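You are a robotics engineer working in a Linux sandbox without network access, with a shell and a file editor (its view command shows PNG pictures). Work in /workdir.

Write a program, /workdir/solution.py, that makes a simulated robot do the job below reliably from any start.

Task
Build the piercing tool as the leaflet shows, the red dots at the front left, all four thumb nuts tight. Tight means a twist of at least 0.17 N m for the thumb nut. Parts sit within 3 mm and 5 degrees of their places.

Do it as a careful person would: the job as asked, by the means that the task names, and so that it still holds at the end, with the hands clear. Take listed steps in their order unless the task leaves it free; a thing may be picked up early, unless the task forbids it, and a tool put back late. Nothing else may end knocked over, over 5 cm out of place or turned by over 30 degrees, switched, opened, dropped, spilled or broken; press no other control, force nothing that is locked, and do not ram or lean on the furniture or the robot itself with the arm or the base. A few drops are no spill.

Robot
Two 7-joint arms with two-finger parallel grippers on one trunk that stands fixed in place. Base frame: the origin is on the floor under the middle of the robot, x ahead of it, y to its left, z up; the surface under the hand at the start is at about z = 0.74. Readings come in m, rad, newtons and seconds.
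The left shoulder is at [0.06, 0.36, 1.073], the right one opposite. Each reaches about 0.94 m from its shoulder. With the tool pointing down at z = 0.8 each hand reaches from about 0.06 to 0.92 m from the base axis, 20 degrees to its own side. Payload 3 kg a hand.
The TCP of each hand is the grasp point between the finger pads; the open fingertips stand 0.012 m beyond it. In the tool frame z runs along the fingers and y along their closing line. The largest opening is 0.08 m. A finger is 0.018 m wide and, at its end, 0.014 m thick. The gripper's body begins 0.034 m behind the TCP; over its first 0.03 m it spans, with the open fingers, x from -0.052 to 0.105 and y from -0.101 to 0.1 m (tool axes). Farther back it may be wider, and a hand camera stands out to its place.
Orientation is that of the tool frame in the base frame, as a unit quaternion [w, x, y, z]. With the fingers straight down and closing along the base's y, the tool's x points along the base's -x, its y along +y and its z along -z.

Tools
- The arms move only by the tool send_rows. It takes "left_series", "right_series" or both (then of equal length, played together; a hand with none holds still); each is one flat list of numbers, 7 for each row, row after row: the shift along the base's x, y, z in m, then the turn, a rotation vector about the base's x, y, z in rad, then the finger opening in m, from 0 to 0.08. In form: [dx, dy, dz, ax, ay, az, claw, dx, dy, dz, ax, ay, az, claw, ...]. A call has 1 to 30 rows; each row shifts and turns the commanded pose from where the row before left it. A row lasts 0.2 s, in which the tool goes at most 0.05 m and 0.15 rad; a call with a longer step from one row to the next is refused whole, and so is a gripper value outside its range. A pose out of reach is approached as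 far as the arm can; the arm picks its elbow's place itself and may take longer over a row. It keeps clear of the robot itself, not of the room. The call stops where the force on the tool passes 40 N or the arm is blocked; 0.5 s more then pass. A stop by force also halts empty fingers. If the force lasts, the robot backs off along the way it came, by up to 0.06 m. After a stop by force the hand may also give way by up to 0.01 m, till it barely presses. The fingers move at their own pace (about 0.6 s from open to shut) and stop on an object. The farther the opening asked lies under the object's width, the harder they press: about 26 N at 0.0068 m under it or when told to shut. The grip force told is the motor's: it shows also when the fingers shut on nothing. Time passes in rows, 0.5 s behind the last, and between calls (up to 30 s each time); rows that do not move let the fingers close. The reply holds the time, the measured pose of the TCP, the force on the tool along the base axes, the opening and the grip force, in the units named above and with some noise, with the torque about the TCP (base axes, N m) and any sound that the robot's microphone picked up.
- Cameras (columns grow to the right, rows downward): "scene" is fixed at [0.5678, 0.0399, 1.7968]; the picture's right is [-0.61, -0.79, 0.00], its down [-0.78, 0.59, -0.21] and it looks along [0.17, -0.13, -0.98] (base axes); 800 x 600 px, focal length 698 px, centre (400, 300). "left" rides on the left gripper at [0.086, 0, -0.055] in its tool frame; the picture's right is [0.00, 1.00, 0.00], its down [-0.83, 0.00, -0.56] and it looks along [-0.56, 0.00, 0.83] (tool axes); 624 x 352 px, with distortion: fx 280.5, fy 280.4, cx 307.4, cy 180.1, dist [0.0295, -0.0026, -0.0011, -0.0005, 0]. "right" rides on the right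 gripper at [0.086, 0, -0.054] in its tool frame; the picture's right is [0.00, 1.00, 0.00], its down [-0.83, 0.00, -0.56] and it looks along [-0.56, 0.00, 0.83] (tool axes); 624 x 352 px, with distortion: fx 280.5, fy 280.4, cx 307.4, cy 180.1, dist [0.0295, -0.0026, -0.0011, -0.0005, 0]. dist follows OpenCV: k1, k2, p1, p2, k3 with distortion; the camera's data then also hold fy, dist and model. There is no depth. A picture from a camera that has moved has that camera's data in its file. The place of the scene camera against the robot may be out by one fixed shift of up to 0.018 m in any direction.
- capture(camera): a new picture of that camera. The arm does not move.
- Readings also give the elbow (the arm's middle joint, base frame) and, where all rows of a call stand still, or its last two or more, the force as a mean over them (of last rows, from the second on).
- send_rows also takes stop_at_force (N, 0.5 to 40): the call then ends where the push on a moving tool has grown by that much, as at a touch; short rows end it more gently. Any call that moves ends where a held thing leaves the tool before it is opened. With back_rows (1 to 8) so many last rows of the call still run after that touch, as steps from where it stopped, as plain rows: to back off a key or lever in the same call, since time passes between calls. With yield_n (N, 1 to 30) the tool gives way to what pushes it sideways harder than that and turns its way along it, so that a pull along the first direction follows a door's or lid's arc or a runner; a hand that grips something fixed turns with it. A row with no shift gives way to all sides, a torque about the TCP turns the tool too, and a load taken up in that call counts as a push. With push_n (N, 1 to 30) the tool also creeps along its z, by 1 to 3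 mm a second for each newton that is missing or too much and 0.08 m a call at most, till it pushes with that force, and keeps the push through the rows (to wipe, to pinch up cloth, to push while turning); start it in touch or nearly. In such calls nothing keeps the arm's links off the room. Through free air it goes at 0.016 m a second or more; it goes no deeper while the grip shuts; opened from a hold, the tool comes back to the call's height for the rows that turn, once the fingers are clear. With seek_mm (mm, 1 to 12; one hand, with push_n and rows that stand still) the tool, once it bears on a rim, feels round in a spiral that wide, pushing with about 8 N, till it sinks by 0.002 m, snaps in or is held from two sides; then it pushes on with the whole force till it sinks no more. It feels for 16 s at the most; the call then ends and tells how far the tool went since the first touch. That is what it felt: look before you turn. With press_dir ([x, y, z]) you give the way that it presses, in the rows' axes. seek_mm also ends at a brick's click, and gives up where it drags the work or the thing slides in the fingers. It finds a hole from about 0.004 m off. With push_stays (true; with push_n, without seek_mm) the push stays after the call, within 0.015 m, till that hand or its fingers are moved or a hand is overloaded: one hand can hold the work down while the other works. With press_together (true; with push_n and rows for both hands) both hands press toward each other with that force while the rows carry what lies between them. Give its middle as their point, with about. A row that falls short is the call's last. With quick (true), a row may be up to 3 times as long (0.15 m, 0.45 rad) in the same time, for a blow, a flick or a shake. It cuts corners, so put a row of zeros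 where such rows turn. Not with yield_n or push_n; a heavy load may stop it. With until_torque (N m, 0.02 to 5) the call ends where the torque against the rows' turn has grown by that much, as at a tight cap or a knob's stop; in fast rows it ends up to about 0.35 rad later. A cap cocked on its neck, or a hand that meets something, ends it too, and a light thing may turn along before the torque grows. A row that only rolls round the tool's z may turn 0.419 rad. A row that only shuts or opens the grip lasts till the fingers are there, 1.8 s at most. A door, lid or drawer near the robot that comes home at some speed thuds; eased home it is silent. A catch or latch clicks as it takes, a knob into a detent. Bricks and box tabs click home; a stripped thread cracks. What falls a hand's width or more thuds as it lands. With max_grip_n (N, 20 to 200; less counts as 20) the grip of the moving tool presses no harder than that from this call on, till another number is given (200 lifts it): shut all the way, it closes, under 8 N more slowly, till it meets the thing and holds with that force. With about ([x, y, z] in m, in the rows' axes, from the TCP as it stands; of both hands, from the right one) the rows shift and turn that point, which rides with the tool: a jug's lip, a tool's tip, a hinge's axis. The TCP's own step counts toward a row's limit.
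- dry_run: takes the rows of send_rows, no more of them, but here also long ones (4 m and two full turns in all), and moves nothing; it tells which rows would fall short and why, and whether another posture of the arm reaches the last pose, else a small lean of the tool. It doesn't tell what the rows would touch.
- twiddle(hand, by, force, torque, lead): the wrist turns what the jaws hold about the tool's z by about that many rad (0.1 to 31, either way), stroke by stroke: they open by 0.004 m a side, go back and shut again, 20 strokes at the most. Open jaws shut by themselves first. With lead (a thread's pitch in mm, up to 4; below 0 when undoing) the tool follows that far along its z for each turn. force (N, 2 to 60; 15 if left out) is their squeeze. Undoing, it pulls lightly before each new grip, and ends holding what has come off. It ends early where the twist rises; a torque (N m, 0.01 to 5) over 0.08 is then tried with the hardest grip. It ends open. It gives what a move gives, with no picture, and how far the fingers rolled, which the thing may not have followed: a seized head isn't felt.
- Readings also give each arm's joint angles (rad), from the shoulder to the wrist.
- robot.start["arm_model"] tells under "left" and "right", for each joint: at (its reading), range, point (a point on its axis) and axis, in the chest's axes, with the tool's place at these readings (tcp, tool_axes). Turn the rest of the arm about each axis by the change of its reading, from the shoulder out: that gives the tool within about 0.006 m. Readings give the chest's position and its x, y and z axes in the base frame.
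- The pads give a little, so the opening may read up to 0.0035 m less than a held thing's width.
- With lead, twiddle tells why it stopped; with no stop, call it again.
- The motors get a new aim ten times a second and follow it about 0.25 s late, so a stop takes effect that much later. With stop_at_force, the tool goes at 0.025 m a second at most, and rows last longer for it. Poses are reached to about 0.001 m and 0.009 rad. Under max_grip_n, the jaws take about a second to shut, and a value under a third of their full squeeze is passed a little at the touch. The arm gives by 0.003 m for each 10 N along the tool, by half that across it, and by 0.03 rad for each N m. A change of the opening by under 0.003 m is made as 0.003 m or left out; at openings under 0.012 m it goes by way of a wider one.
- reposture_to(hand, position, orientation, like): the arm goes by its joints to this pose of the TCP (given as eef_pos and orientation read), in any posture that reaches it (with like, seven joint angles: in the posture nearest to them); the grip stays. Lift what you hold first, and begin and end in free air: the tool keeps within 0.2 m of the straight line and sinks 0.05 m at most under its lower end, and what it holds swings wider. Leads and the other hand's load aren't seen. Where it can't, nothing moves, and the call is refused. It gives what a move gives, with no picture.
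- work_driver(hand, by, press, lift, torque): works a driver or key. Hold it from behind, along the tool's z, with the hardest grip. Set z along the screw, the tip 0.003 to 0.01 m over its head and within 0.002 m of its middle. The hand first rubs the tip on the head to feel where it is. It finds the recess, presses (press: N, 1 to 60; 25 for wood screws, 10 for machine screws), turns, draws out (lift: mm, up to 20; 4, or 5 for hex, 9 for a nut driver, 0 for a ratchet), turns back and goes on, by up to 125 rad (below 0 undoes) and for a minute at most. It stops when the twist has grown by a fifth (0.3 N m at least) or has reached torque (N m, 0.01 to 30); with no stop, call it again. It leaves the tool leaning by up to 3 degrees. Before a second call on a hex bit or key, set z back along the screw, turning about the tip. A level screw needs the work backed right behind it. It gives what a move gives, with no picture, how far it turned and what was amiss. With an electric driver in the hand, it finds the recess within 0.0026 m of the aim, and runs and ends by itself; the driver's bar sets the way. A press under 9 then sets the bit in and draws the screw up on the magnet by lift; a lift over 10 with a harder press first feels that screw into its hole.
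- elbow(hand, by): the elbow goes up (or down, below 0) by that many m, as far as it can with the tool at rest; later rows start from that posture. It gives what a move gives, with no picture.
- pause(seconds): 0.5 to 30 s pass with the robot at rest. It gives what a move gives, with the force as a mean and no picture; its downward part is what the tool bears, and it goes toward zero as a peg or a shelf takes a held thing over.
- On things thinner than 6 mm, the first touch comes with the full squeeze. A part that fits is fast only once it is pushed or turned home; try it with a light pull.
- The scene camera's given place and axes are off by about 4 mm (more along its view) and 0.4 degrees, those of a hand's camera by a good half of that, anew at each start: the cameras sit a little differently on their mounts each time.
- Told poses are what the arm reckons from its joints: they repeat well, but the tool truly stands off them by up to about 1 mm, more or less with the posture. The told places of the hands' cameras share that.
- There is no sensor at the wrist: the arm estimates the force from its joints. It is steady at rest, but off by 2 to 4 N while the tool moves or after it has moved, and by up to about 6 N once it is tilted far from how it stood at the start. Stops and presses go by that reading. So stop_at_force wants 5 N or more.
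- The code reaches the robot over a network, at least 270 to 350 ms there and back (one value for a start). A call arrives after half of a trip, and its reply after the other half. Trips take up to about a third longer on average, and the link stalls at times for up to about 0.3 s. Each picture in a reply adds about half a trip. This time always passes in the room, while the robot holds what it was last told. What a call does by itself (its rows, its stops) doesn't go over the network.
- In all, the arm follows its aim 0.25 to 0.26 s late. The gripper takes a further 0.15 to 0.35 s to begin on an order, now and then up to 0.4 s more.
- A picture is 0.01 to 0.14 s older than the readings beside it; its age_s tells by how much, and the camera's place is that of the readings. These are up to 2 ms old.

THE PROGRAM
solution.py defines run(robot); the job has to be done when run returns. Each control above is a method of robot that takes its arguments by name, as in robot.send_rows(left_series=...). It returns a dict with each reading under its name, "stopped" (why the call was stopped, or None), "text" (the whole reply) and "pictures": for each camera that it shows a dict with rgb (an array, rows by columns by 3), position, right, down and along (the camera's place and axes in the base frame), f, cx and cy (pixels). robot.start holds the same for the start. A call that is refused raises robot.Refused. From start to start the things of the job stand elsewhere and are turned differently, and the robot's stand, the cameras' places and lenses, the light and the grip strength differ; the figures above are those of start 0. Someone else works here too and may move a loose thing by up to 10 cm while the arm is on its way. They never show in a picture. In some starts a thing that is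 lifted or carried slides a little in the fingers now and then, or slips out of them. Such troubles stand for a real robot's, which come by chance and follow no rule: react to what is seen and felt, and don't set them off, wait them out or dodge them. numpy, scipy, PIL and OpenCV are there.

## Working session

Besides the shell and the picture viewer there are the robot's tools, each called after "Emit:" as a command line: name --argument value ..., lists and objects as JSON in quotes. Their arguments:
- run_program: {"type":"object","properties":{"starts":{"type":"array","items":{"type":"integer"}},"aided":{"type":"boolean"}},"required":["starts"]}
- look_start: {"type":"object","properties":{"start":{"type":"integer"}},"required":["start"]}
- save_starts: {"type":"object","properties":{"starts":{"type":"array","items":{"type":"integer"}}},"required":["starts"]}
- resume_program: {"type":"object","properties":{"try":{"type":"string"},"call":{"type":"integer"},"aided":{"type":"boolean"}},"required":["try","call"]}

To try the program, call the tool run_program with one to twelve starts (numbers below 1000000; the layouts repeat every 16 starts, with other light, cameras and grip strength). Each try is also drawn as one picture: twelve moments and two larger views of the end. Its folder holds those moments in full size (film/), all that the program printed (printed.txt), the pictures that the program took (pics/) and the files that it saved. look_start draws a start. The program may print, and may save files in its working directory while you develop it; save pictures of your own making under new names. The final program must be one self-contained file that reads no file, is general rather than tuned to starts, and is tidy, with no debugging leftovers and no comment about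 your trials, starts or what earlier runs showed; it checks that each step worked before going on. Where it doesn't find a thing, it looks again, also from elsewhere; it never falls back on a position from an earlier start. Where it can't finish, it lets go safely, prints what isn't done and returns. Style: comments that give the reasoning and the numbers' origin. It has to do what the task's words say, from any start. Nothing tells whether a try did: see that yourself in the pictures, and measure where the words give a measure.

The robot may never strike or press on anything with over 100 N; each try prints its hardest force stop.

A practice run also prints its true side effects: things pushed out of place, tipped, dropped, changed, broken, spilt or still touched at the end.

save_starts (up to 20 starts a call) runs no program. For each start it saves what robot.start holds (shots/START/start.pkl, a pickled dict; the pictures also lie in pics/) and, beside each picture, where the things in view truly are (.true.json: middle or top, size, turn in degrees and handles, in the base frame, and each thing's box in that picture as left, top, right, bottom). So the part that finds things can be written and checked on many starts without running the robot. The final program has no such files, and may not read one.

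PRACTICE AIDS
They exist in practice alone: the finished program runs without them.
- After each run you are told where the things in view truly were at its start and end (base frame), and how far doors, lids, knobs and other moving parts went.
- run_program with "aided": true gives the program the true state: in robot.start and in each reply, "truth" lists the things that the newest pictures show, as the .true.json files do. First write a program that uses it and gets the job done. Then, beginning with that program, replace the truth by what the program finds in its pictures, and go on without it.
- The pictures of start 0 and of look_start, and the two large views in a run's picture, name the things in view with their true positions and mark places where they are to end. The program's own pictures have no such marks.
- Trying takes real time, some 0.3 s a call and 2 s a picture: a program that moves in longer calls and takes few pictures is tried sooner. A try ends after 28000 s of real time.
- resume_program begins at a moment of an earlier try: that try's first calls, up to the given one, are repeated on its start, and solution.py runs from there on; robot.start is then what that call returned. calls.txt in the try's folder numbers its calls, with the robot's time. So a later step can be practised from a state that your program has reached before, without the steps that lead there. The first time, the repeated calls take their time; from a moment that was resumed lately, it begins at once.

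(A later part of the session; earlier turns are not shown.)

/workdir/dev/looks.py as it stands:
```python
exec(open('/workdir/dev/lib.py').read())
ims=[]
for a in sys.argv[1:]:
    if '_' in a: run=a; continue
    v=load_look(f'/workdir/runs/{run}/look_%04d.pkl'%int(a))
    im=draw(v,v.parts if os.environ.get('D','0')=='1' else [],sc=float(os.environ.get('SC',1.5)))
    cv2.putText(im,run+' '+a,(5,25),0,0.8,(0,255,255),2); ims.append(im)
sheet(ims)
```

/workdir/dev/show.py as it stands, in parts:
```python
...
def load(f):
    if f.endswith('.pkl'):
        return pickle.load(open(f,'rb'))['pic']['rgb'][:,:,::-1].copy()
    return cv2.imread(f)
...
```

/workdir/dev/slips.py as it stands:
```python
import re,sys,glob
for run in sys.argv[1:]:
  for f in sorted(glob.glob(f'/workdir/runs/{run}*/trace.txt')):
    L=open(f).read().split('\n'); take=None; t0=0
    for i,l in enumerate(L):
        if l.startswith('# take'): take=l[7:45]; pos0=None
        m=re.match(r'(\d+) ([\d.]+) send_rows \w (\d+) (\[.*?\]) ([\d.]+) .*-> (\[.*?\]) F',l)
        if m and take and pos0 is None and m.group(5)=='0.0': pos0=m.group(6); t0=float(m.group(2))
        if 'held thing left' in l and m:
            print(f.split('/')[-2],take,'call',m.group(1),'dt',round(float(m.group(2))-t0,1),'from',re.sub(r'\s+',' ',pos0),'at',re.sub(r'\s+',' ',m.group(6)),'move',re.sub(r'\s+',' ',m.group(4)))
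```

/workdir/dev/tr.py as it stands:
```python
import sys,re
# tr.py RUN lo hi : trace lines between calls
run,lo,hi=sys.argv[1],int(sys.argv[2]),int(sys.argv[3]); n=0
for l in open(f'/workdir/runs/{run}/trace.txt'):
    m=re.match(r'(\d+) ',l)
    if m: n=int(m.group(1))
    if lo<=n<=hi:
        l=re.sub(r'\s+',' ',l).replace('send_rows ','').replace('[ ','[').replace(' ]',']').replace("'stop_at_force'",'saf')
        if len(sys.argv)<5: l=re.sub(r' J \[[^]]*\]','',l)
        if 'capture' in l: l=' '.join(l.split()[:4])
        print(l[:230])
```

View /workdir/runs/044_start77/film.png

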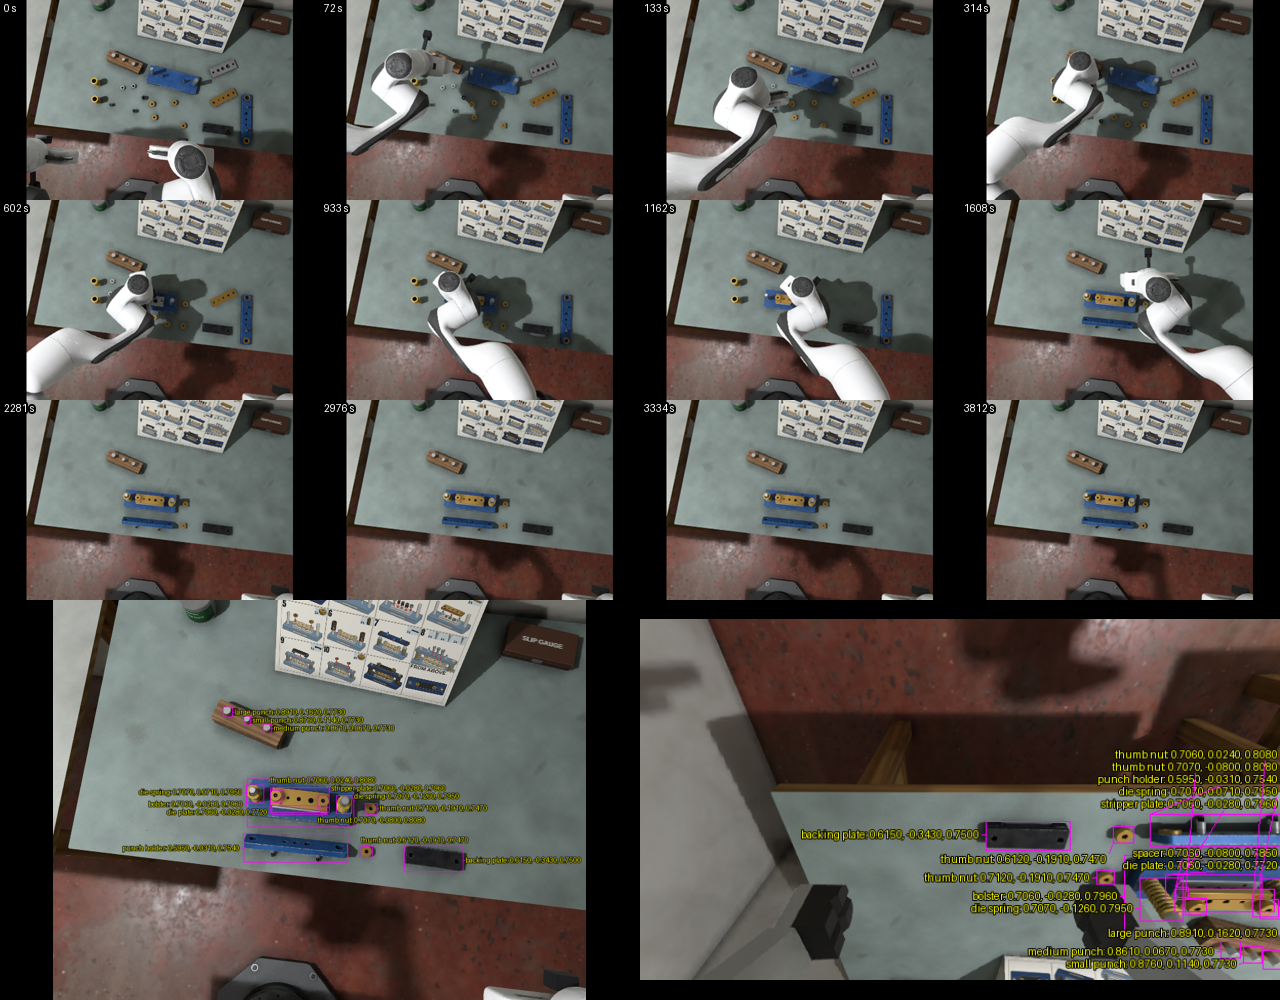

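```bash
cd /workdir && python3 dev/slips.py 044 | cut -c1-190; python3 dev/tr.py 044_start79 176 200 | grep -v "support\|capture" | cut -c1-130; python3 - <<'E'
import pickle,glob
for run,n in (('044_start77',700),):
    T={}
    for f in sorted(glob.glob(f'/workdir/runs/{run}/look_*.pkl')):
        if n-40<int(f[-8:-4])<n:
            for t in pickle.load(open(f,'rb'))['truth']:
                if t['name']=='punch holder': T=t
    print(T)
E
D=0 SC=1.2 python3 dev/looks.py 044_start75 684 $(ls runs/044_start75/look_*.pkl | sed 's/.*_0*\([0-9]*\).pkl/\1/' | awk '$1>690' | head -2)
```

```text
044_start69 ['right', 'thumb nut', ''] real 363 call 100 dt 2.0 from [667.7 -7.9 760.3] at [ 401.1 449. 1050.2] move [0. 0. 0.]
044_start69 ['right', 'punch holder', ''] real 150 call 800 dt 1.6 from [ 729.8 -521.5 754.1] at [ 730.1 -521.5 769.7] move [ 0. 0. 15.]
044_start76 ['right', 'thumb nut', ''] real 413 call 143 dt 4.3 from [ 722.4 -101.4 760.3] at [ 664.9 -201.5 792.6] move [ -62.12 -108.19 0. ]
044_start77 ['right', 'punch holder', ''] real 121 call 646 dt 15.6 from [ 676. -474.6 754.7] at [694.5 -28.7 878.5] move [54.01 0.68 -1.98]
044_start78 ['right', 'thumb nut', ''] real 1038 call 553 dt 25.9 from [614.7 -72. 759.9] at [702.2 23.1 867.1] move [ 0. 0. 30.47]
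044_start79 ['right', 'stripper plate', ''] real 7 call 411 dt 2.9 from [ 741.7 -355.1 754.3] at [ 741.5 -355.3 850.2] move [ 0. 0. 111.16]
044_start79 ['right', 'thumb nut', ''] real 1042 call 547 dt 10.0 from [595.6 -70.7 759.8] at [687.4 -99.4 838.7] move [ 0.37 -0.15 -1.77]
044_start79 ['left', 'die spring', ''] real 2960 call 1238 dt 2.7 from [ 591.9 -150.4 802.5] at [ 591.5 -149.9 876.4] move [ 0. 0. 113.89]
177 338.1 r 10 [-0.2 -0.42 -45.] 36.0 {saf: 10} -> [673.3 48.1 824.4] F [0.1, -0.2, 0.2] w 36.4 0.1 
178 339.5 r 1 [0. 0. 0.] 0.0 -> [672.6 47.6 824.] F [-2.1, -2.5, -0.5] w 15.8 41.5 
179 341.0 r 10 [24.95 14.56 0.] 0.0 -> [673.7 48.3 823.7] F [-3.2, -3.8, -1.0] w 15.8 41.4 stopped in row 4 (right hand): the forc
180 342.0 r 1 [0. 0. 0.3] 0.0 -> [673.7 48.3 823.7] F [-2.5, -3.3, 0.2] w 15.8 42.2 
181 344.2 r 1 [0. 0. 0.] 36.0 -> [673.7 48.3 823.7] F [0.8, -0.9, -1.1] w 36.0 0.0 
182 346.0 r 5 [0. 0. 45.] 36.0 -> [674.3 48.6 868.7] F [-0.1, -1.0, -3.0] w 36.0 0.1 
183 348.1 r 1 [0. 0. 0.] 80.0 -> [674.4 48.6 868.5] F [-0.1, -1.0, -2.9] w 79.9 0.0 
# pull_pillar ['', ''] real 470 
185 351.9 r 1 [-0.18 -0.35 -0.] 80.0 -> [674.4 48.6 868.5] F [-0.6, -1.0, -2.7] w 79.9 0.1 
187 355.4 r 10 [0.27 -0.16 -45.] 36.0 {saf: 10} -> [673.8 48.4 823.4] F [1.0, 0.9, -1.9] w 35.6 0.1 
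188 356.8 r 1 [0. 0. 0.] 0.0 -> [673.5 48.2 823.5] F [-0.3, 0.0, -1.8] w 15.8 42.0 
189 358.3 r 10 [24.06 14.67 0.] 0.0 -> [675.4 49. 823.] F [-0.6, -0.3, -1.5] w 15.8 42.6 stopped in row 4 (right hand): the force 
190 359.3 r 1 [0. 0. 1.] 0.0 -> [675.4 49. 822.9] F [-2.5, -1.2, -1.3] w 15.8 41.7 
191 360.7 r 1 [0. 0. 0.] 36.0 -> [675.9 49.1 823.8] F [-0.2, 0.2, -0.2] w 36.0 0.0 
192 362.5 r 5 [0. 0. 45.] 36.0 -> [675.8 49.1 868.8] F [-0.4, -0.9, -3.9] w 36.0 0.1 
193 364.1 r 1 [0. 0. 0.] 80.0 -> [675.8 49.1 868.6] F [-0.5, -0.9, -3.7] w 79.9 0.1 
# pull_pillar ['', ''] real 481 
195 367.8 r 1 [0.16 -0.09 0.] 80.0 -> [675.9 49.1 868.6] F [-0.2, -1.0, -3.7] w 79.9 0.0 
197 371.3 r 10 [-0.03 -0.15 -45.] 36.0 {saf: 10} -> [676.5 49.2 823.3] F [-0.3, -0.7, -0.8] w 35.6 0.1 
198 372.7 r 1 [0. 0. 0.] 0.0 -> [675.5 49. 823.3] F [-2.5, -3.4, 0.5] w 15.8 41.9 
199 374.3 r 9 [22.02 13.86 0.] 0.0 -> [678.5 50.2 822.7] F [-1.0, -2.3, -0.4] w 15.8 41.9 stopped in row 5 (right hand): the force
200 375.3 r 1 [0. 0. 1.3] 0.0 -> [678.5 50.2 822.7] F [0.0, -1.2, -0.5] w 15.8 42.2 
{'name': 'punch holder', 'centre': [0.595, -0.031, 0.754], 'size': [0.232, 0.044, 0.042], 'yaw': -89.0, 'tilt': 124, 'foot_top_z': [0.724, 0.784]}
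```

View /workdir/v/a.png

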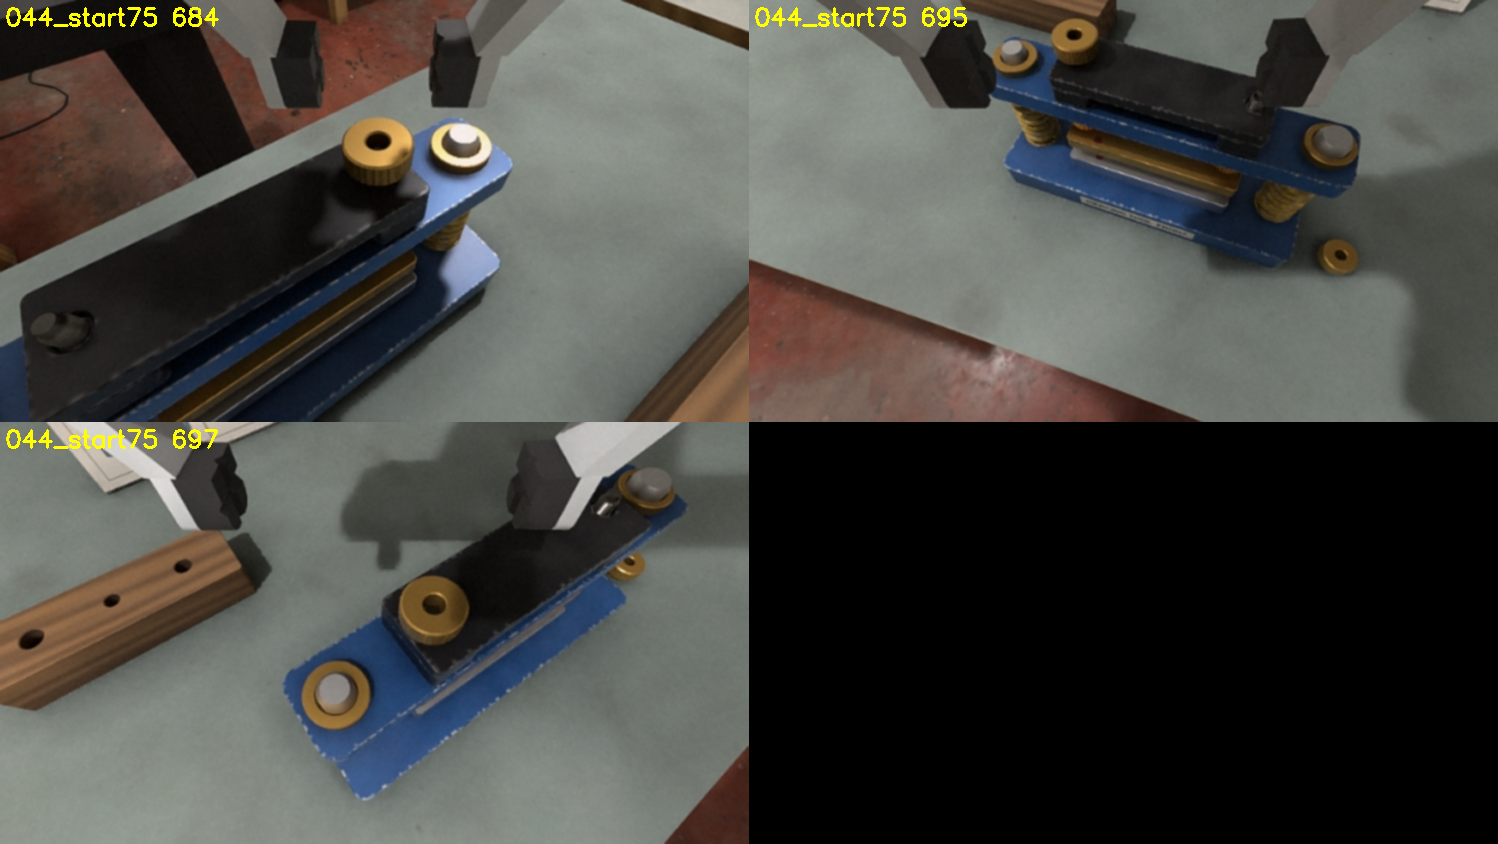

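```bash
cd /workdir && wc -l src/*.py && cat src/00_head.py src/10_geometry.py src/20_shapes.py
```

```text
    9 src/00_head.py
   78 src/10_geometry.py
  236 src/20_shapes.py
  310 src/30_vision.py
  184 src/40_arm.py
  195 src/50_bench.py
  217 src/60_handling.py
  105 src/65_righting.py
  222 src/70_arranging.py
  242 src/80_assembling.py
 1798 total
"""Build the piercing tool from its parts, as the leaflet shows.

The hand cameras look the table over, and shape models laid into their pictures tell where each
thing is. The bolster is drawn to where both hands reach it. Then each part is gripped, held over
its seat, seen once more together with the tool, and lowered by touch. After any setback the hand
puts down what it holds, the table is looked over anew, and the step is tried again.

Lengths are in mm and angles in rad; poses are 4 by 4 matrices in the base frame.
"""
import itertools
from typing import NamedTuple

import cv2
import numpy as np
from scipy.spatial.transform import Rotation

TABLE = 740.0  # height of the table top, as the task gives it
UP = np.array([0.0, 0.0, 1.0])
DEG = np.pi / 180


class Setback(Exception):
    """A step did not work out; the text says what was seen or felt."""


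# ---------------------------------------------------------------- geometry

def turn(vector):
    return Rotation.from_rotvec(vector).as_matrix()


def turn_vector(matrix):
    return Rotation.from_matrix(matrix).as_rotvec()


def frame(origin=(0, 0, 0), axes=None):
    pose = np.eye(4)
    pose[:3, 3] = origin
    if axes is not None:
        pose[:3, :3] = axes
    return pose


def flat(x, y, z=TABLE, yaw=0.0):
    """The pose of a thing that stands upright."""
    return frame((x, y, z), turn(UP * yaw))


def shifted(pose, by):
    return frame(pose[:3, 3] + by, pose[:3, :3])


def inverse(pose):
    return frame(-pose[:3, 3] @ pose[:3, :3], pose[:3, :3].T)


def carry(pose, points):
    """Points given in a frame, expressed in the frame's parent."""
    return np.asarray(points, float) @ pose[:3, :3].T + pose[:3, 3]


def norm(vectors):
    return np.linalg.norm(vectors, axis=-1)


def unit(vectors):
    return vectors / (norm(vectors)[..., None] + 1e-12)


def heading(vector):
    return np.arctan2(vector[1], vector[0])


def along(angle):
    return np.array([np.cos(angle), np.sin(angle), 0.0])


def wrapped(angle):
    return (angle + np.pi) % (2 * np.pi) - np.pi


def swing(start, end):
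    """The rotation vector of the shortest turn from one unit vector to another."""
    axis = np.cross(start, end)
    return unit(axis) * np.arctan2(norm(axis), start @ end)


# ---------------------------------------------------------------- shapes

def block(length, width, bottom, top, x=0.0, y=0.0, corner=0.0):
    """A solid: middle, half sizes and corner radius of an outline drawn up along z."""
    return (x, y, (bottom + top) / 2, length / 2, width / 2, (top - bottom) / 2, corner)


def rod(diameter, bottom, top, x=0.0):
    return block(diameter, diameter, bottom, top, x, corner=diameter / 2)


def outline(solid, z, spacing):
    """Points round a solid's outline at a height, with the outline's direction at each."""
    x, y, _, half_x, half_y, _, corner = solid
    points, tangents = [], []
    count = max(4, round(corner * np.pi / 2 / spacing)) if corner > 2 else 1
    for k, signs in enumerate([(1, 1), (-1, 1), (-1, -1), (1, -1)]):
        middle = np.array([x + signs[0] * (half_x - corner), y + signs[1] * (half_y - corner), z])
        for angle in (k + (np.arange(count) + 0.5) / count) * np.pi / 2:
            points.append(middle + corner * along(angle))
            tangents.append(along(angle + np.pi / 2))
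        out, ahead = along((k + 1) * np.pi / 2), along((k + 2) * np.pi / 2)
        length = 2 * ((half_y if k % 2 else half_x) - corner)
        steps = round(length / spacing)
        for step in range(steps):
            points.append(middle + corner * out + ahead * length * (step + 0.5) / steps)
            tangents.append(ahead)
    return np.array(points), np.array(tangents)


def hull_of(solid, grow=0.8):
    """Points whose convex hull covers a solid."""
    solid = np.array(solid) + grow * np.array([0, 0, 0, 1, 1, 1, 1])
    return np.vstack([outline(solid, solid[2] + end * solid[5], 20)[0] for end in (-1, 1)])


def distance_to(solids, points):
    """Each point's distance from the nearest of the solids; below 0 it is inside."""
    solids = np.asarray(solids)[:, None]
    beyond = np.abs(points - solids[..., :3]) - solids[..., 3:6]
    corner = solids[..., 6]
    x, y, z = beyond[..., 0] + corner, beyond[..., 1] + corner, beyond[..., 2]
    aside = np.hypot(x.clip(0), y.clip(0)) + np.maximum(x, y).clip(max=0) - corner
    return (np.hypot(aside.clip(0), z.clip(0)) + np.maximum(aside, z).clip(max=0)).min(0)


def hidden_by(solids, points, eye, grow):
    """Which points have one of the solids, grown by so much, between them and the eye."""
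    solids = np.asarray(solids)[:, None]
    start, ray, half = points - solids[..., :3], eye - points + 1e-9, solids[..., 3:6] + grow
    near, far = (-np.sign(ray) * half - start) / ray, (np.sign(ray) * half - start) / ray
    enter, leave = near.max(-1).clip(0), far.min(-1).clip(max=1)
    # Within its bounding box a rod is hit only if the ray comes near enough to its axis.
    closest = -(start[..., :2] * ray[:, :2]).sum(-1) / (ray[:, :2] ** 2).sum(-1)
    passing = norm(start[..., :2] + closest.clip(enter, leave)[..., None] * ray[:, :2])
    is_rod = solids[..., 6] == solids[..., 3]
    return ((enter < leave) & (~is_rod | (passing < half[..., 0]))).any(0)


class Shape:
    """What a kind of thing is like, in its own frame: origin under its middle, x along it."""

    BEVEL = 0.5  # the broken edges show this far from the faces' planes

    def __init__(self, name, colour, solids, holes=(), dot=None, tilts=()):
        """The first solid is the body, and the holes are rods. Dot is a red dot's place; tilts
        are the angles from upright, in degrees, at which it can come to rest after a fall."""
        self.name, self.colour, self.dot = name, colour, dot
        self.tilts = np.array([0, *tilts]) * DEG
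        self.solids, self.holes = np.array(solids), list(holes)
        self.round = self.solids[0, 6] == self.solids[0, 3]
        self.length, self.width = 2 * self.solids[0, 3:5]
        self.top = self.solids[0, 2] + self.solids[0, 5]
        self.height = (self.solids[:, 2] + self.solids[:, 5]).max()
        self.radius = np.hypot(max(self.length, self.width) / 2 + 10, self.height)

        # A row of edges holds a point, the edge's direction there and how far it is trusted:
        # flanks mirror their surroundings and lower rims lie in shade, so they count less.
        rims = [(*outline(s, s[2] + end * (s[5] - self.BEVEL), 2.5), trust)
                for s in solids for end, trust in ((-1, 0.3), (1, 1))]
        rims += [(*outline(s, s[2] + end * s[5], 2.0), 1) for s in self.holes for end in (-1, 1)]
        self.rims = np.vstack([np.column_stack([points, tangents, np.full(len(points), trust)])
                               for points, tangents, trust in rims])

        self.hulls = [hull_of(solid) for solid in solids]
        skin = [outline(s, z, 3.0)[0] for s in solids
                for z in np.linspace(s[2] - s[5], s[2] + s[5], int(s[5] / 2) + 2)]
        skin += [self.face(s, 4.0) for s in solids]
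        self.skin = np.vstack(skin)
        face = self.face(solids[0], self.width / 8)
        self.paint = face[distance_to([solids[0]], face - UP * self.solids[0, 5]) < -1]
        if self.holes:
            self.paint = self.paint[distance_to(self.holes, self.paint) > 0.8]
        self.core = self.solids[0, :3] + 0.65 * (self.hulls[0] - self.solids[0, :3])

    @staticmethod
    def face(solid, spacing):
        """A grid of points on a solid's top."""
        x, y = (np.arange(-(half // spacing), half // spacing + 1) * spacing for half in solid[3:5])
        grid = np.array([(a, b, solid[5]) for a in x for b in y]) + solid[:3]
        return grid[distance_to([solid], grid) < 1e-6]

    def resting(self, tilt, base=TABLE):
        """Its pose on a level base, with its axis tilted towards x and its middle over x = 0."""
        axes = turn((0, tilt, 0))
        return frame((-axes[0, 2] * self.height / 2, 0, base - (self.skin @ axes[2]).min()), axes)

    def joined(self, other, x, z):
        """This shape with another one built in."""
        shift = np.array([x, 0, z, 0, 0, 0, 0])
        return Shape(self.name, self.colour, [*self.solids, *other.solids + shift],
                     self.holes + [hole + shift for hole in other.holes])

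    def edges(self, eye):
        """The edges that show from an eye, which is given in the shape's frame."""
        edges = [self.rims]
        for x, y, z, radius, _, half_height, corner in self.solids:
            towards = eye[:2] - (x, y)
            if corner == radius and norm(towards) > 2 * radius and half_height > 2:
                for side in (-1, 1):
                    angle = heading(towards) + side * np.arccos(radius / norm(towards))
                    foot = (x, y, z) + radius * along(angle)
                    edges += [[*foot + height * UP, *UP, 0.5]
                              for height in np.arange(1.5 - half_height, half_height - 1, 2.0)]
        edges = np.vstack(edges)
        return edges[~hidden_by(self.solids, edges[:, :3], eye, -0.1 - self.BEVEL)]


# The parts' sizes were measured in calibrated close-ups. +x is the tool's right end, and -y
# its front. Studs stand at +-52, pillars at +-98, the three stations at -26, -2 and 25.
STUDS, PILLARS, STATIONS = (-52, 52), (-98, 98), (-26, -2, 25)
SIZES = ("small", "medium", "large")


def plate(name, colour, length, width, thickness, bores, solids=(), holes=()):
    holes = [rod(bore, 0, thickness, x) for x, bore in zip(STATIONS, bores)] + list(holes)
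    return Shape(name, colour, [block(length, width, 0, thickness, corner=3), *solids], holes,
                 dot=(-38, 7.5 - width / 2, thickness))


BOLSTER = Shape("bolster", "blue", [
    block(236, 84, 0, 25, corner=8), rod(16, 25, 111, PILLARS[0]), rod(19, 25, 111, PILLARS[1]),
    *[rod(10, 25, 60, x) for x in STUDS], *[rod(7.5, 60, 69, x) for x in STUDS]])
DIE_PLATE = plate("die plate", "steel", 126, 44, 14, (13.7, 16.3, 19.3),
                  holes=[rod(10.4, 0, 14, x) for x in STUDS])
STRIPPER = plate("stripper plate", "brass", 126, 40, 10, (6, 8.5, 11),
                 holes=[rod(10.4, 0, 10, x) for x in STUDS])
HOLDER = plate("punch holder", "blue", 232, 44, 14, (8.5, 10.5, 12.5),
               solids=[*[rod(28, 14, 20, x) for x in PILLARS], *[rod(10, 14, 32, x) for x in STUDS],
                       *[rod(7.5, 32, 42, x) for x in STUDS]],
               holes=[rod(16.5, 0, 20, PILLARS[0]), rod(19.3, 0, 20, PILLARS[1])])
BACKING = Shape("backing plate", "black",
                [block(126, 40, 11, 19, corner=3), *[block(22, 40, 0, 11, x) for x in STUDS]],
                [rod(10.2, 0, 19, x) for x in STUDS])
BUTTONS = [Shape(f"{size} die button", "black", [rod(outer, 0, 22)], [rod(bore, 0, 22)], tilts=[90])
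           for size, outer, bore in zip(SIZES, (13, 16, 19), (5, 7.5, 10))]
PUNCHES = [Shape(f"{size} punch", "steel",
                 [rod(shank + 6, 44, 55), rod(shank, 19, 44), rod(tip, 0, 19)], tilts=[84])
           for size, shank, tip in zip(SIZES, (8, 10, 12), (4.5, 7, 9.5))]
SPACER = Shape("spacer", "steel", [rod(18.5, 0, 12)], [rod(10.6, 0, 12)], tilts=[90])
NUT = Shape("thumb nut", "brass", [rod(25, 5, 15), rod(16, 0, 5)], [rod(8, 0, 15)],
            tilts=[50, 90, 180])
SPRING = Shape("die spring", "brass", [rod(29.6, 0, 61)], [rod(20, 0, 61)], tilts=[90])
STAND = Shape("punch stand", "wood", [block(170, 50, 0, 36)])
STAND_FLOOR = TABLE + 6  # where the punches' tips rest in it

# All that lies round the bolster, in kinds that look alike; large things first, as they hide most.
KINDS = [[HOLDER], [STAND], [STRIPPER], [DIE_PLATE], [BACKING], [SPRING] * 2, [NUT] * 4, BUTTONS,
         [SPACER] * 2, PUNCHES]


class Part:
    """One thing on the table, and where it was last seen."""

    def __init__(self, shape, pose=None):
        self.shape, self.pose = shape, pose

    @property
    def name(self):
        return self.shape.name

    @property
    def middle(self):
        return carry(self.pose, UP * self.shape.height / 2)

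    @property
    def skin(self):
        return carry(self.pose, self.shape.skin)

    @property
    def tilt(self):
        return np.arccos(self.pose[2, 2].clip(-1, 1))

    @property
    def tumbled(self):
        return self.shape.round and self.tilt > 20 * DEG

    @property
    def bed(self):
        """A level frame under its middle, with x along it (if it is round: to its top end)."""
        lengthwise = self.pose[:3, 2 if self.shape.round else 0]
        return flat(*self.middle[:2], self.skin[:, 2].min(), heading(lengthwise))

    def settle(self):
        """Take it to have dropped onto the table, into the nearest of its resting poses."""
        tilt = min(self.shape.tilts, key=lambda tilt: abs(tilt - self.tilt))
        self.pose = self.bed @ self.shape.resting(tilt, TABLE - self.bed[2, 3])

    def span(self, tool):
        """Its size along a tool's closing line."""
        return self.shape.height if abs(tool[:3, 1] @ self.pose[:3, 2]) > 0.7 else self.shape.width

    def gap_to(self, points):
        return distance_to(self.shape.solids, carry(inverse(self.pose), points)).min()

    def overlaps(self, other):
        """The stand never does, since the punches stand in it."""
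        return self.shape is not STAND and (
            self.gap_to(other.skin) < -2.5 or self.gap_to([other.middle]) < 1)


def finger_solids(opening):
    """The fingers in the tool frame: pads 18 by 14 mm, on links that splay towards the palm."""
    steps = [(18, 14, -6, 12, 0), (20, 18, -15, -6, 1), (21, 23, -34, -15, 3)]
    return [block(length, width, back, front, y=side * (opening / 2 + gap + width / 2))
            for length, width, back, front, gap in steps for side in (-1, 1)]


# The rest of the hand in the tool frame, as it shows in the other hand's camera: palm,
# connector, camera, the camera's stalk, the wrist and the handle on it.
HAND_BODY = [block(42, 208, -115, -34, corner=12), block(32, 36, -82, -45, x=-36),
             block(35, 26, -82, -49, x=93.5), block(60, 26, -100, -68, x=50),
             rod(92, -260, -110), block(70, 100, -150, -108, y=50, corner=12)]
HAND_CORNERS = np.vstack([hull_of(solid, grow=0) for solid in HAND_BODY])
```

```bash
cd /workdir && cat src/40_arm.py src/50_bench.py
```

```text
# ---------------------------------------------------------------- arms

FINGERS_DOWN = np.diag([-1.0, 1.0, -1.0])


def tool_axes(yaw, tilt=0.0):
    """The hand camera looks along yaw; a positive tilt raises it and makes it look down."""
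    return turn(UP * yaw) @ turn([0, tilt, 0]) @ FINGERS_DOWN


class Link:
    """The connection to the robot, with its newest readings."""

    def __init__(self, robot):
        self.robot = robot
        self.readings = robot.start

    def call(self, control, **arguments):
        try:
            reply = getattr(self.robot, control)(**arguments)
        except self.robot.Refused as refusal:
            raise Setback(f"the robot refused {control}: {refusal}") from refusal
        self.readings = {**self.readings, **reply}
        return reply


class Arm:
    # From the arm model: the wrist joint lies 207 mm behind the TCP and 88 mm beside the
    # tool's axis, and the stretched arm holds it 719 mm from the shoulder.
    WRIST_BACK, WRIST_ASIDE, STRETCH = 207.0, 88.0, 719.0
    # The last joint's range of -209 to 119 degrees, less a margin for tilted poses.
    ROLL_MIDDLE, ROLL_SPAN = -45 * DEG, 150 * DEG

    def __init__(self, link, side):
        self.link, self.side = link, side
        self.sign = 1 if side == "left" else -1
        self.shoulder = np.array([60.0, 360.0 * self.sign, 1073.0])
        self.aim = self.pose
        self.opening = 80.0
        self.mount = Mount()
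        self.load = None  # the part in the fingers
        self.grip = None  # its pose in the tool frame
        self.origin = None  # and its pose before it was taken
        self.start_joints = self.reading("joint angles").tolist()

    def reading(self, name):
        return np.asarray(self.link.readings[f"{self.side}_{name}"], float)

    @property
    def pose(self):
        w, x, y, z = self.reading("orientation")
        return frame(1000 * self.reading("eef_pos"), Rotation.from_quat([x, y, z, w]).as_matrix())

    @property
    def width(self):
        return 1000 * float(self.reading("gripper_width"))

    @property
    def force(self):
        return self.reading("wrist_force")

    def wrist(self, pose):
        ahead = pose[:3, 2]
        flange = pose[:3, 3] - self.WRIST_BACK * ahead
        home = self.shoulder - flange
        return flange + self.WRIST_ASIDE * unit(home - (home @ ahead) * ahead)

    def posture(self, pose):
        """A pose's lean from straight down and its yaw, unwrapped as the last joint has it."""
        lean = swing(-UP, pose[:3, 2])
        yaw = heading(-(turn(-lean) @ pose[:3, 0]))
        middle = heading(pose[:3, 3] - self.shoulder) + self.sign * self.ROLL_MIDDLE
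        return lean, middle + wrapped(yaw - middle), abs(wrapped(yaw - middle))

    def spare_reach(self, pose):
        """How many mm the arm could still stretch at a pose; below 0 it cannot get there."""
        if self.posture(pose)[2] > self.ROLL_SPAN:
            return -np.inf
        return self.STRETCH - norm(self.wrist(pose) - self.shoulder)

    def between(self, start, end, step, spin=0.13):
        """Poses on the way, a row apart, that turn the way round which the last joint allows."""
        (lean0, yaw0, _), (lean1, yaw1, _) = self.posture(start), self.posture(end)
        shift = end[:3, 3] - start[:3, 3]
        angle = np.hypot(yaw1 - yaw0, norm(lean1 - lean0))
        count = int(np.ceil(max(norm(shift) / step, angle / spin, 1e-6)))
        return [frame(start[:3, 3] + k * shift,
                      turn(lean0 + k * (lean1 - lean0)) @ tool_axes(yaw0 + k * (yaw1 - yaw0)))
                for k in np.arange(1, count + 1) / count]

    def path(self, goals, *steps):
        poses = [self.aim]
        for goal in goals:
            poses += self.between(poses[-1], goal, *steps)
        return poses

    def rows(self, poses):
        return [[*(b[:3, 3] - a[:3, 3]) / 1000, *turn_vector(b[:3, :3] @ a[:3, :3].T),
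                 self.opening / 1000] for a, b in zip(poses, poses[1:])]

    def can_work_at(self, *poses):
        """Ask the robot, since a strongly leaning hand brings joints to their limits. For a
        margin, the poses asked for lean by an eighth more."""
        poses = [frame(pose[:3, 3], turn(self.posture(pose)[0] / 8) @ pose[:3, :3]) for pose in poses]
        goals = [shifted(pose, UP * height) for pose in poses for height in (50, -5, 50)]
        series = {f"{self.side}_series": np.ravel(self.rows(self.path(goals, 400, 0.7))).tolist()}
        return "every row is in reach" in self.link.call("dry_run", **series)["text"]

    def relax(self):
        """Bring the elbow back to its usual place; the hand has to be in free air."""
        self.link.call("reposture_to", hand=self.side, like=self.start_joints,
                       position=self.reading("eef_pos").tolist(),
                       orientation=self.reading("orientation").tolist())
        self.aim = self.pose

    def send(self, rows, **options):
        """Play rows. Returns why the robot stopped early, or None."""
        options[f"{self.side}_series"] = np.ravel(rows).tolist()
        reply = self.link.call("send_rows", **options)
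        stopped = reply["stopped"] or next((key for key in reply if "out of reach" in key), None)
        if stopped:
            self.aim = self.pose
        return stopped

    def move(self, *goals, step=40.0, opening=None, **options):
        """Go through the goals in turn. Returns why the robot stopped early, or None."""
        if opening is not None:
            self.opening = float(np.clip(opening, 0, 80))
        path = self.path(goals, step)
        for first in range(0, len(path) - 1, 30):
            piece = path[first:first + 31]
            self.aim = piece[-1]
            if stopped := self.send(self.rows(piece), **options):
                return stopped
        return None

    def settle(self, goal, within):
        """Trim the pose by its readings, since joint friction leaves it up to 1 mm off."""
        for _ in range(3):
            miss = goal[:3, 3] - self.pose[:3, 3]
            if norm(miss[:2]) < within and abs(miss[2]) < 1:
                break
            self.aim = self.pose
            self.move(goal)

    def rise(self, height, **options):
        return self.move(shifted(self.aim, UP * height), **{"step": 8, **options})

    def seek(self):
        """Feel round for a hole with the load; the spiral also shakes a jammed part loose."""
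        self.send([0] * 6 + [self.opening / 1000], push_n=8, seek_mm=2.5, press_dir=[0, 0, -1])
        self.aim = self.pose

    def ratchet(self, angle, opening):
        """Two strokes: shut, roll clockwise, open, roll back. Still rows let the arm catch up."""
        still, roll = np.zeros(6), np.append(np.zeros(3), self.aim[:3, 2] * angle / 5)
        rows = [[*row, width / 1000] for way, width in ((1, 0), (-1, opening))
                for row in [still, *[way * roll] * 5, still]]
        self.opening = opening
        return self.send(rows * 2)

    def feels_twist(self, torque):
        """Turn what is between the fingers a little; True if it resists with that torque."""
        reply = self.link.call("twiddle", hand=self.side, by=0.7, force=60, torque=torque)
        self.aim, self.opening = self.pose, self.width
        return "torque" in (reply["stopped"] or "")

    def set_fingers(self, opening):
        self.move(self.aim, opening=opening)

    def holds(self, span):
        """The pads give by up to 3.5 mm, so the opening reads less than the width held."""
        return -3.5 < self.width - span < 1.2

    @property
    def loaded(self):
        """Whether the load is still between the fingers."""
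        return self.holds(Part(self.load.shape, self.grip).span(np.eye(4)))

    def look(self):
        picture = self.link.call("capture", camera=self.side)["pictures"][self.side]
        return View(picture, self.mount, self.pose, self.width)


# ---------------------------------------------------------------- the bench

class Bench:
    """The things on the table and the two arms that move among them."""

    # Camera places (x, y, z) with yaw and tilt in degrees. They show each spot from three sides
    # or more, and their spread of yaws lays bare how the camera sits on the hand.
    LOOKOUTS = {
        "right": [(580, -110, 1030, 0, 10), (690, 20, 1010, -55, 10), (760, -260, 1010, -75, 10),
                  (740, -460, 1010, -90, 10), (580, -520, 1030, 0, 10), (580, -330, 1030, 0, 10),
                  (760, -620, 1020, 80, 10), (760, -390, 1010, 90, 10), (760, -450, 1030, 160, 15),
                  (870, -200, 1040, 170, 22)],
        "left": [(580, 330, 1030, 0, 10), (580, 160, 1030, 0, 10), (590, -10, 1030, 0, 10),
                 (695, -15, 1010, 50, 10), (750, 170, 1010, 65, 10), (750, 460, 1010, -95, 10),
                 (760, 270, 1010, -95, 10), (760, 300, 1030, -170, 15), (870, 130, 1040, -185, 22)],
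    }
    CAMERA = np.array([86.0, 0.0, -55.0])  # in the tool frame

    def __init__(self, robot):
        link = Link(robot)
        self.left, self.right = Arm(link, "left"), Arm(link, "right")
        self.mounts = [self.left.mount, self.right.mount]
        self.bolster = Part(BOLSTER)  # its shape grows with all that is built in
        self.parts = []  # what is known to stand on the table, or is in a hand
        self.missing = [self.bolster] + [Part(shape) for kind in KINDS for shape in kind]
        self.overview = []  # the views of the last look round
        # Each look round is taken from other places: a shift, and a turn in degrees.
        self.detours = itertools.cycle([((0, 0, 0), 0), ((-20, 45, -25), 18),
                                        ((-20, -45, -25), -18)])

    def loose(self, *shapes):
        return [part for part in self.parts if part.shape in shapes]

    def needed(self, shape):
        if not self.loose(shape):
            raise Setback(f"the {shape.name} has not been found")
        return self.loose(shape)

    def clearance(self, arm, pose, opening, ignore=()):
        """The least gap in mm between the arm at a pose, with its load, and anything else."""
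        cloud = np.vstack([np.zeros((1, 3))] + [
            part.skin for part in self.parts
            if part is not arm.load and part not in ignore
            and norm(part.middle - pose[:3, 3]) < part.shape.radius + 300])
        gaps = [carry(pose, HAND_CORNERS)[:, 2].min() - TABLE]
        # The forearm is 55 mm in radius, and forks 75 mm to one side to hold the wrist joint.
        wrist = arm.wrist(pose)
        for end in (wrist, wrist + 75 * unit(np.cross(wrist - pose[:3, 3], pose[:3, 2]))):
            if end[2] < 950:  # nothing stands above 875 mm
                forearm = unit(arm.shoulder - end)
                nearest = end + ((cloud - end) @ forearm).clip(0)[:, None] * forearm
                gaps.append(min(norm(cloud - nearest).min(), end[2] - TABLE) - 55)
        local = carry(inverse(pose), cloud)
        for solids in (finger_solids(opening), HAND_BODY):
            solids = np.array(solids)
            middles, halves = solids[:, :3], solids[:, 3:6] + 15
            near = local[((local > (middles - halves).min(0))
                          & (local < (middles + halves).max(0))).all(1)]
            gaps.append(distance_to(solids, near).min(initial=15))
        return min(gaps)

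    def load_clearance(self, arm, pose):
        if not arm.load:
            return 50.0
        at = pose @ arm.grip
        # Someone may have moved a low part into the way; most are 14 mm high or less.
        gaps = [carry(at, np.vstack(arm.load.shape.hulls))[:, 2].min() - TABLE - 14]
        for part in self.parts:
            if part is not arm.load and norm(part.middle - at[:3, 3]) < part.shape.radius + 130:
                local = carry(inverse(at), part.skin)
                gaps.append(distance_to(arm.load.shape.solids, local).min())
        return min(gaps)

    def park(self, arm):
        """Draw an arm back behind the table's edge, out of the other's way and light."""
        rest = frame((400, 450 * arm.sign, 1050), tool_axes(0))
        if norm(arm.aim[:3, 3] - rest[:3, 3]) > 20:
            arm.move(shifted(arm.aim, UP * max(0, 950 - arm.aim[2, 3])), rest, step=48)

    def travel(self, arm, goal, opening=None):
        """Go up, across at the least height that leaves 12 mm to everything, and down."""
        self.park(self.right if arm is self.left else self.left)
        width = max(arm.width, opening or 0)
        # An empty hand would pass over a spring that someone has moved. A load is kept low, where
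        # a fall does it less harm.
        lowest = goal[2, 3] if arm.load else max(goal[2, 3], TABLE + SPRING.height + 22)
        for level in np.arange(lowest, 1100, 10):
            start, end = (shifted(pose, UP * max(0, level - pose[2, 3])) for pose in (arm.aim, goal))
            if all(self.load_clearance(arm, pose) > 12 and self.clearance(arm, pose, width) > 12
                   for pose in [end, start] + arm.between(start, end, 15)):
                break
        # Separate calls keep the corners sharp.
        stopped = level - arm.aim[2, 3] > 2 and arm.move(start, step=25)
        stopped = stopped or arm.move(end, opening=opening, step=25 if arm.load else 45)
        miss = inverse(end) @ arm.pose
        if norm(miss[:3, 3]) > 1.5 or norm(turn_vector(miss[:3, :3])) > 0.015:
            arm.aim = arm.pose
        if not stopped and not np.allclose(arm.aim, goal):
            stopped = arm.move(goal, step=12)
        if stopped or norm(arm.pose[:3, 3] - goal[:3, 3]) > 5:
            arm.aim = arm.pose
            raise Setback(f"the {arm.side} arm did not get to its goal ({stopped})")

    def look_round(self):
        views = []
        shift, spin = next(self.detours)
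        for arm in (self.right, self.left):
            for x, y, z, yaw, tilt in self.LOOKOUTS[arm.side]:
                axes = tool_axes((yaw + spin) * DEG, tilt * DEG)
                pose = frame(np.add((x, y, z), shift) - axes @ self.CAMERA, axes)
                if arm.spare_reach(pose) > 5:
                    self.travel(arm, pose, opening=80)
                    views.append(arm.look())
        return views

    def relocate(self, part, views, roughly=False):
        """Correct a part's place by new pictures; False if it does not show near there.

        A thing that was pulled or has rolled is known only roughly: to 10 mm and 15 degrees.
        """
        others, bed = [other for other in self.parts if other is not part], part.bed
        spins = (0, -6, 6, -12, 12, -18, 18) if roughly else (0,)
        # A plate's long sides match wherever it lies along them.
        slides = (0,) if part.shape.round else (0, -8, 8, -16, 16)
        poses = [bed @ flat(x, 0, 0, spin * DEG) @ inverse(bed) @ part.pose
                 for x, spin in itertools.product(slides, spins)]
        far = (16, 12) if roughly else ()
        edges, paint, trial = trial_fits(part.shape, poses, views, others, far)[0]
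        # Dark parts in the hand's shadow have faint edges, and steel mirrors other colours.
        if edges > 0.45 or (part.shape.round and edges > 0.2 and edges + paint / 2 > 0.5):
            part.pose = trial.pose
            return True
        return False

    def find_bolster(self, views):
        """Its many edges also show how the cameras sit, which the small parts then need."""
        rest = BOLSTER.resting(0)
        for place in itertools.islice(proposals(BOLSTER, rest, views, []), 3):
            trial = Part(self.bolster.shape, place @ rest)
            errors = [mount.error for mount in self.mounts]
            fit([trial], views, mounts=self.mounts, reaches=(12, 9, 6, 4, 3, 2))
            if support(trial, views)[0] > 0.45:
                self.bolster.pose = trial.pose
                return self.note_found([self.bolster])
            for mount, error in zip(self.mounts, errors):
                mount.error = error
        raise Setback("the bolster is not to be seen")

    def note_found(self, parts):
        self.parts += parts
        self.missing = [part for part in self.missing if part not in parts]

    def note_lost(self, part):
        self.parts.remove(part)
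        self.missing.append(part)

    def check(self, arm, part, roughly=False):
        """Look at a part from where the hand is, and correct its place."""
        if not self.relocate(part, [arm.look()], roughly):
            raise Setback(f"the {part.name} does not show where it should be")

    def rests(self, wanted):
        """How and on what the wanted parts may be resting: as laid out, or as they fell."""
        shape = wanted[0].shape
        rests = [(0, STAND_FLOOR, stand) for stand in self.loose(STAND) if shape in PUNCHES]
        last_seen = [part.middle for part in wanted if part.pose is not None]
        if not last_seen:
            return rests or [(0, TABLE, None)]
        bases = [(TABLE, None)] + [
            (TABLE + part.shape.top, part) for part in self.parts
            if not part.shape.round and floor_plan([part])(np.array(last_seen)).min() < 40]
        return rests + [(tilt, *base) for base in bases for tilt in shape.tilts]

    def take_stock(self, views):
        """Check what is known, and search for the rest."""
        for part in list(self.parts):
            # Seen from all round, an upright part bears out half of its edges or more.
            if not (self.relocate(part, views) and support(part, views, self.parts)[0] > 0.52
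                    and dot_shows(part, views)):
                self.note_lost(part)
        if self.bolster in self.missing:
            self.find_bolster(views)
        for kind in KINDS:
            if wanted := [part for part in self.missing if part.shape in kind]:
                self.note_found(search(wanted, views, self.parts, self.rests(wanted)))
        fit(self.parts, views, mounts=self.mounts, reaches=(3, 2, 1.5, 1.5))

    def survey(self):
        """Look the table over, and again from other places while something is missing."""
        for _ in range(3):
            self.overview = self.look_round()
            self.take_stock(self.overview)
            if not self.missing:
                return
        print("not to be seen: " + ", ".join(part.name for part in self.missing))
```

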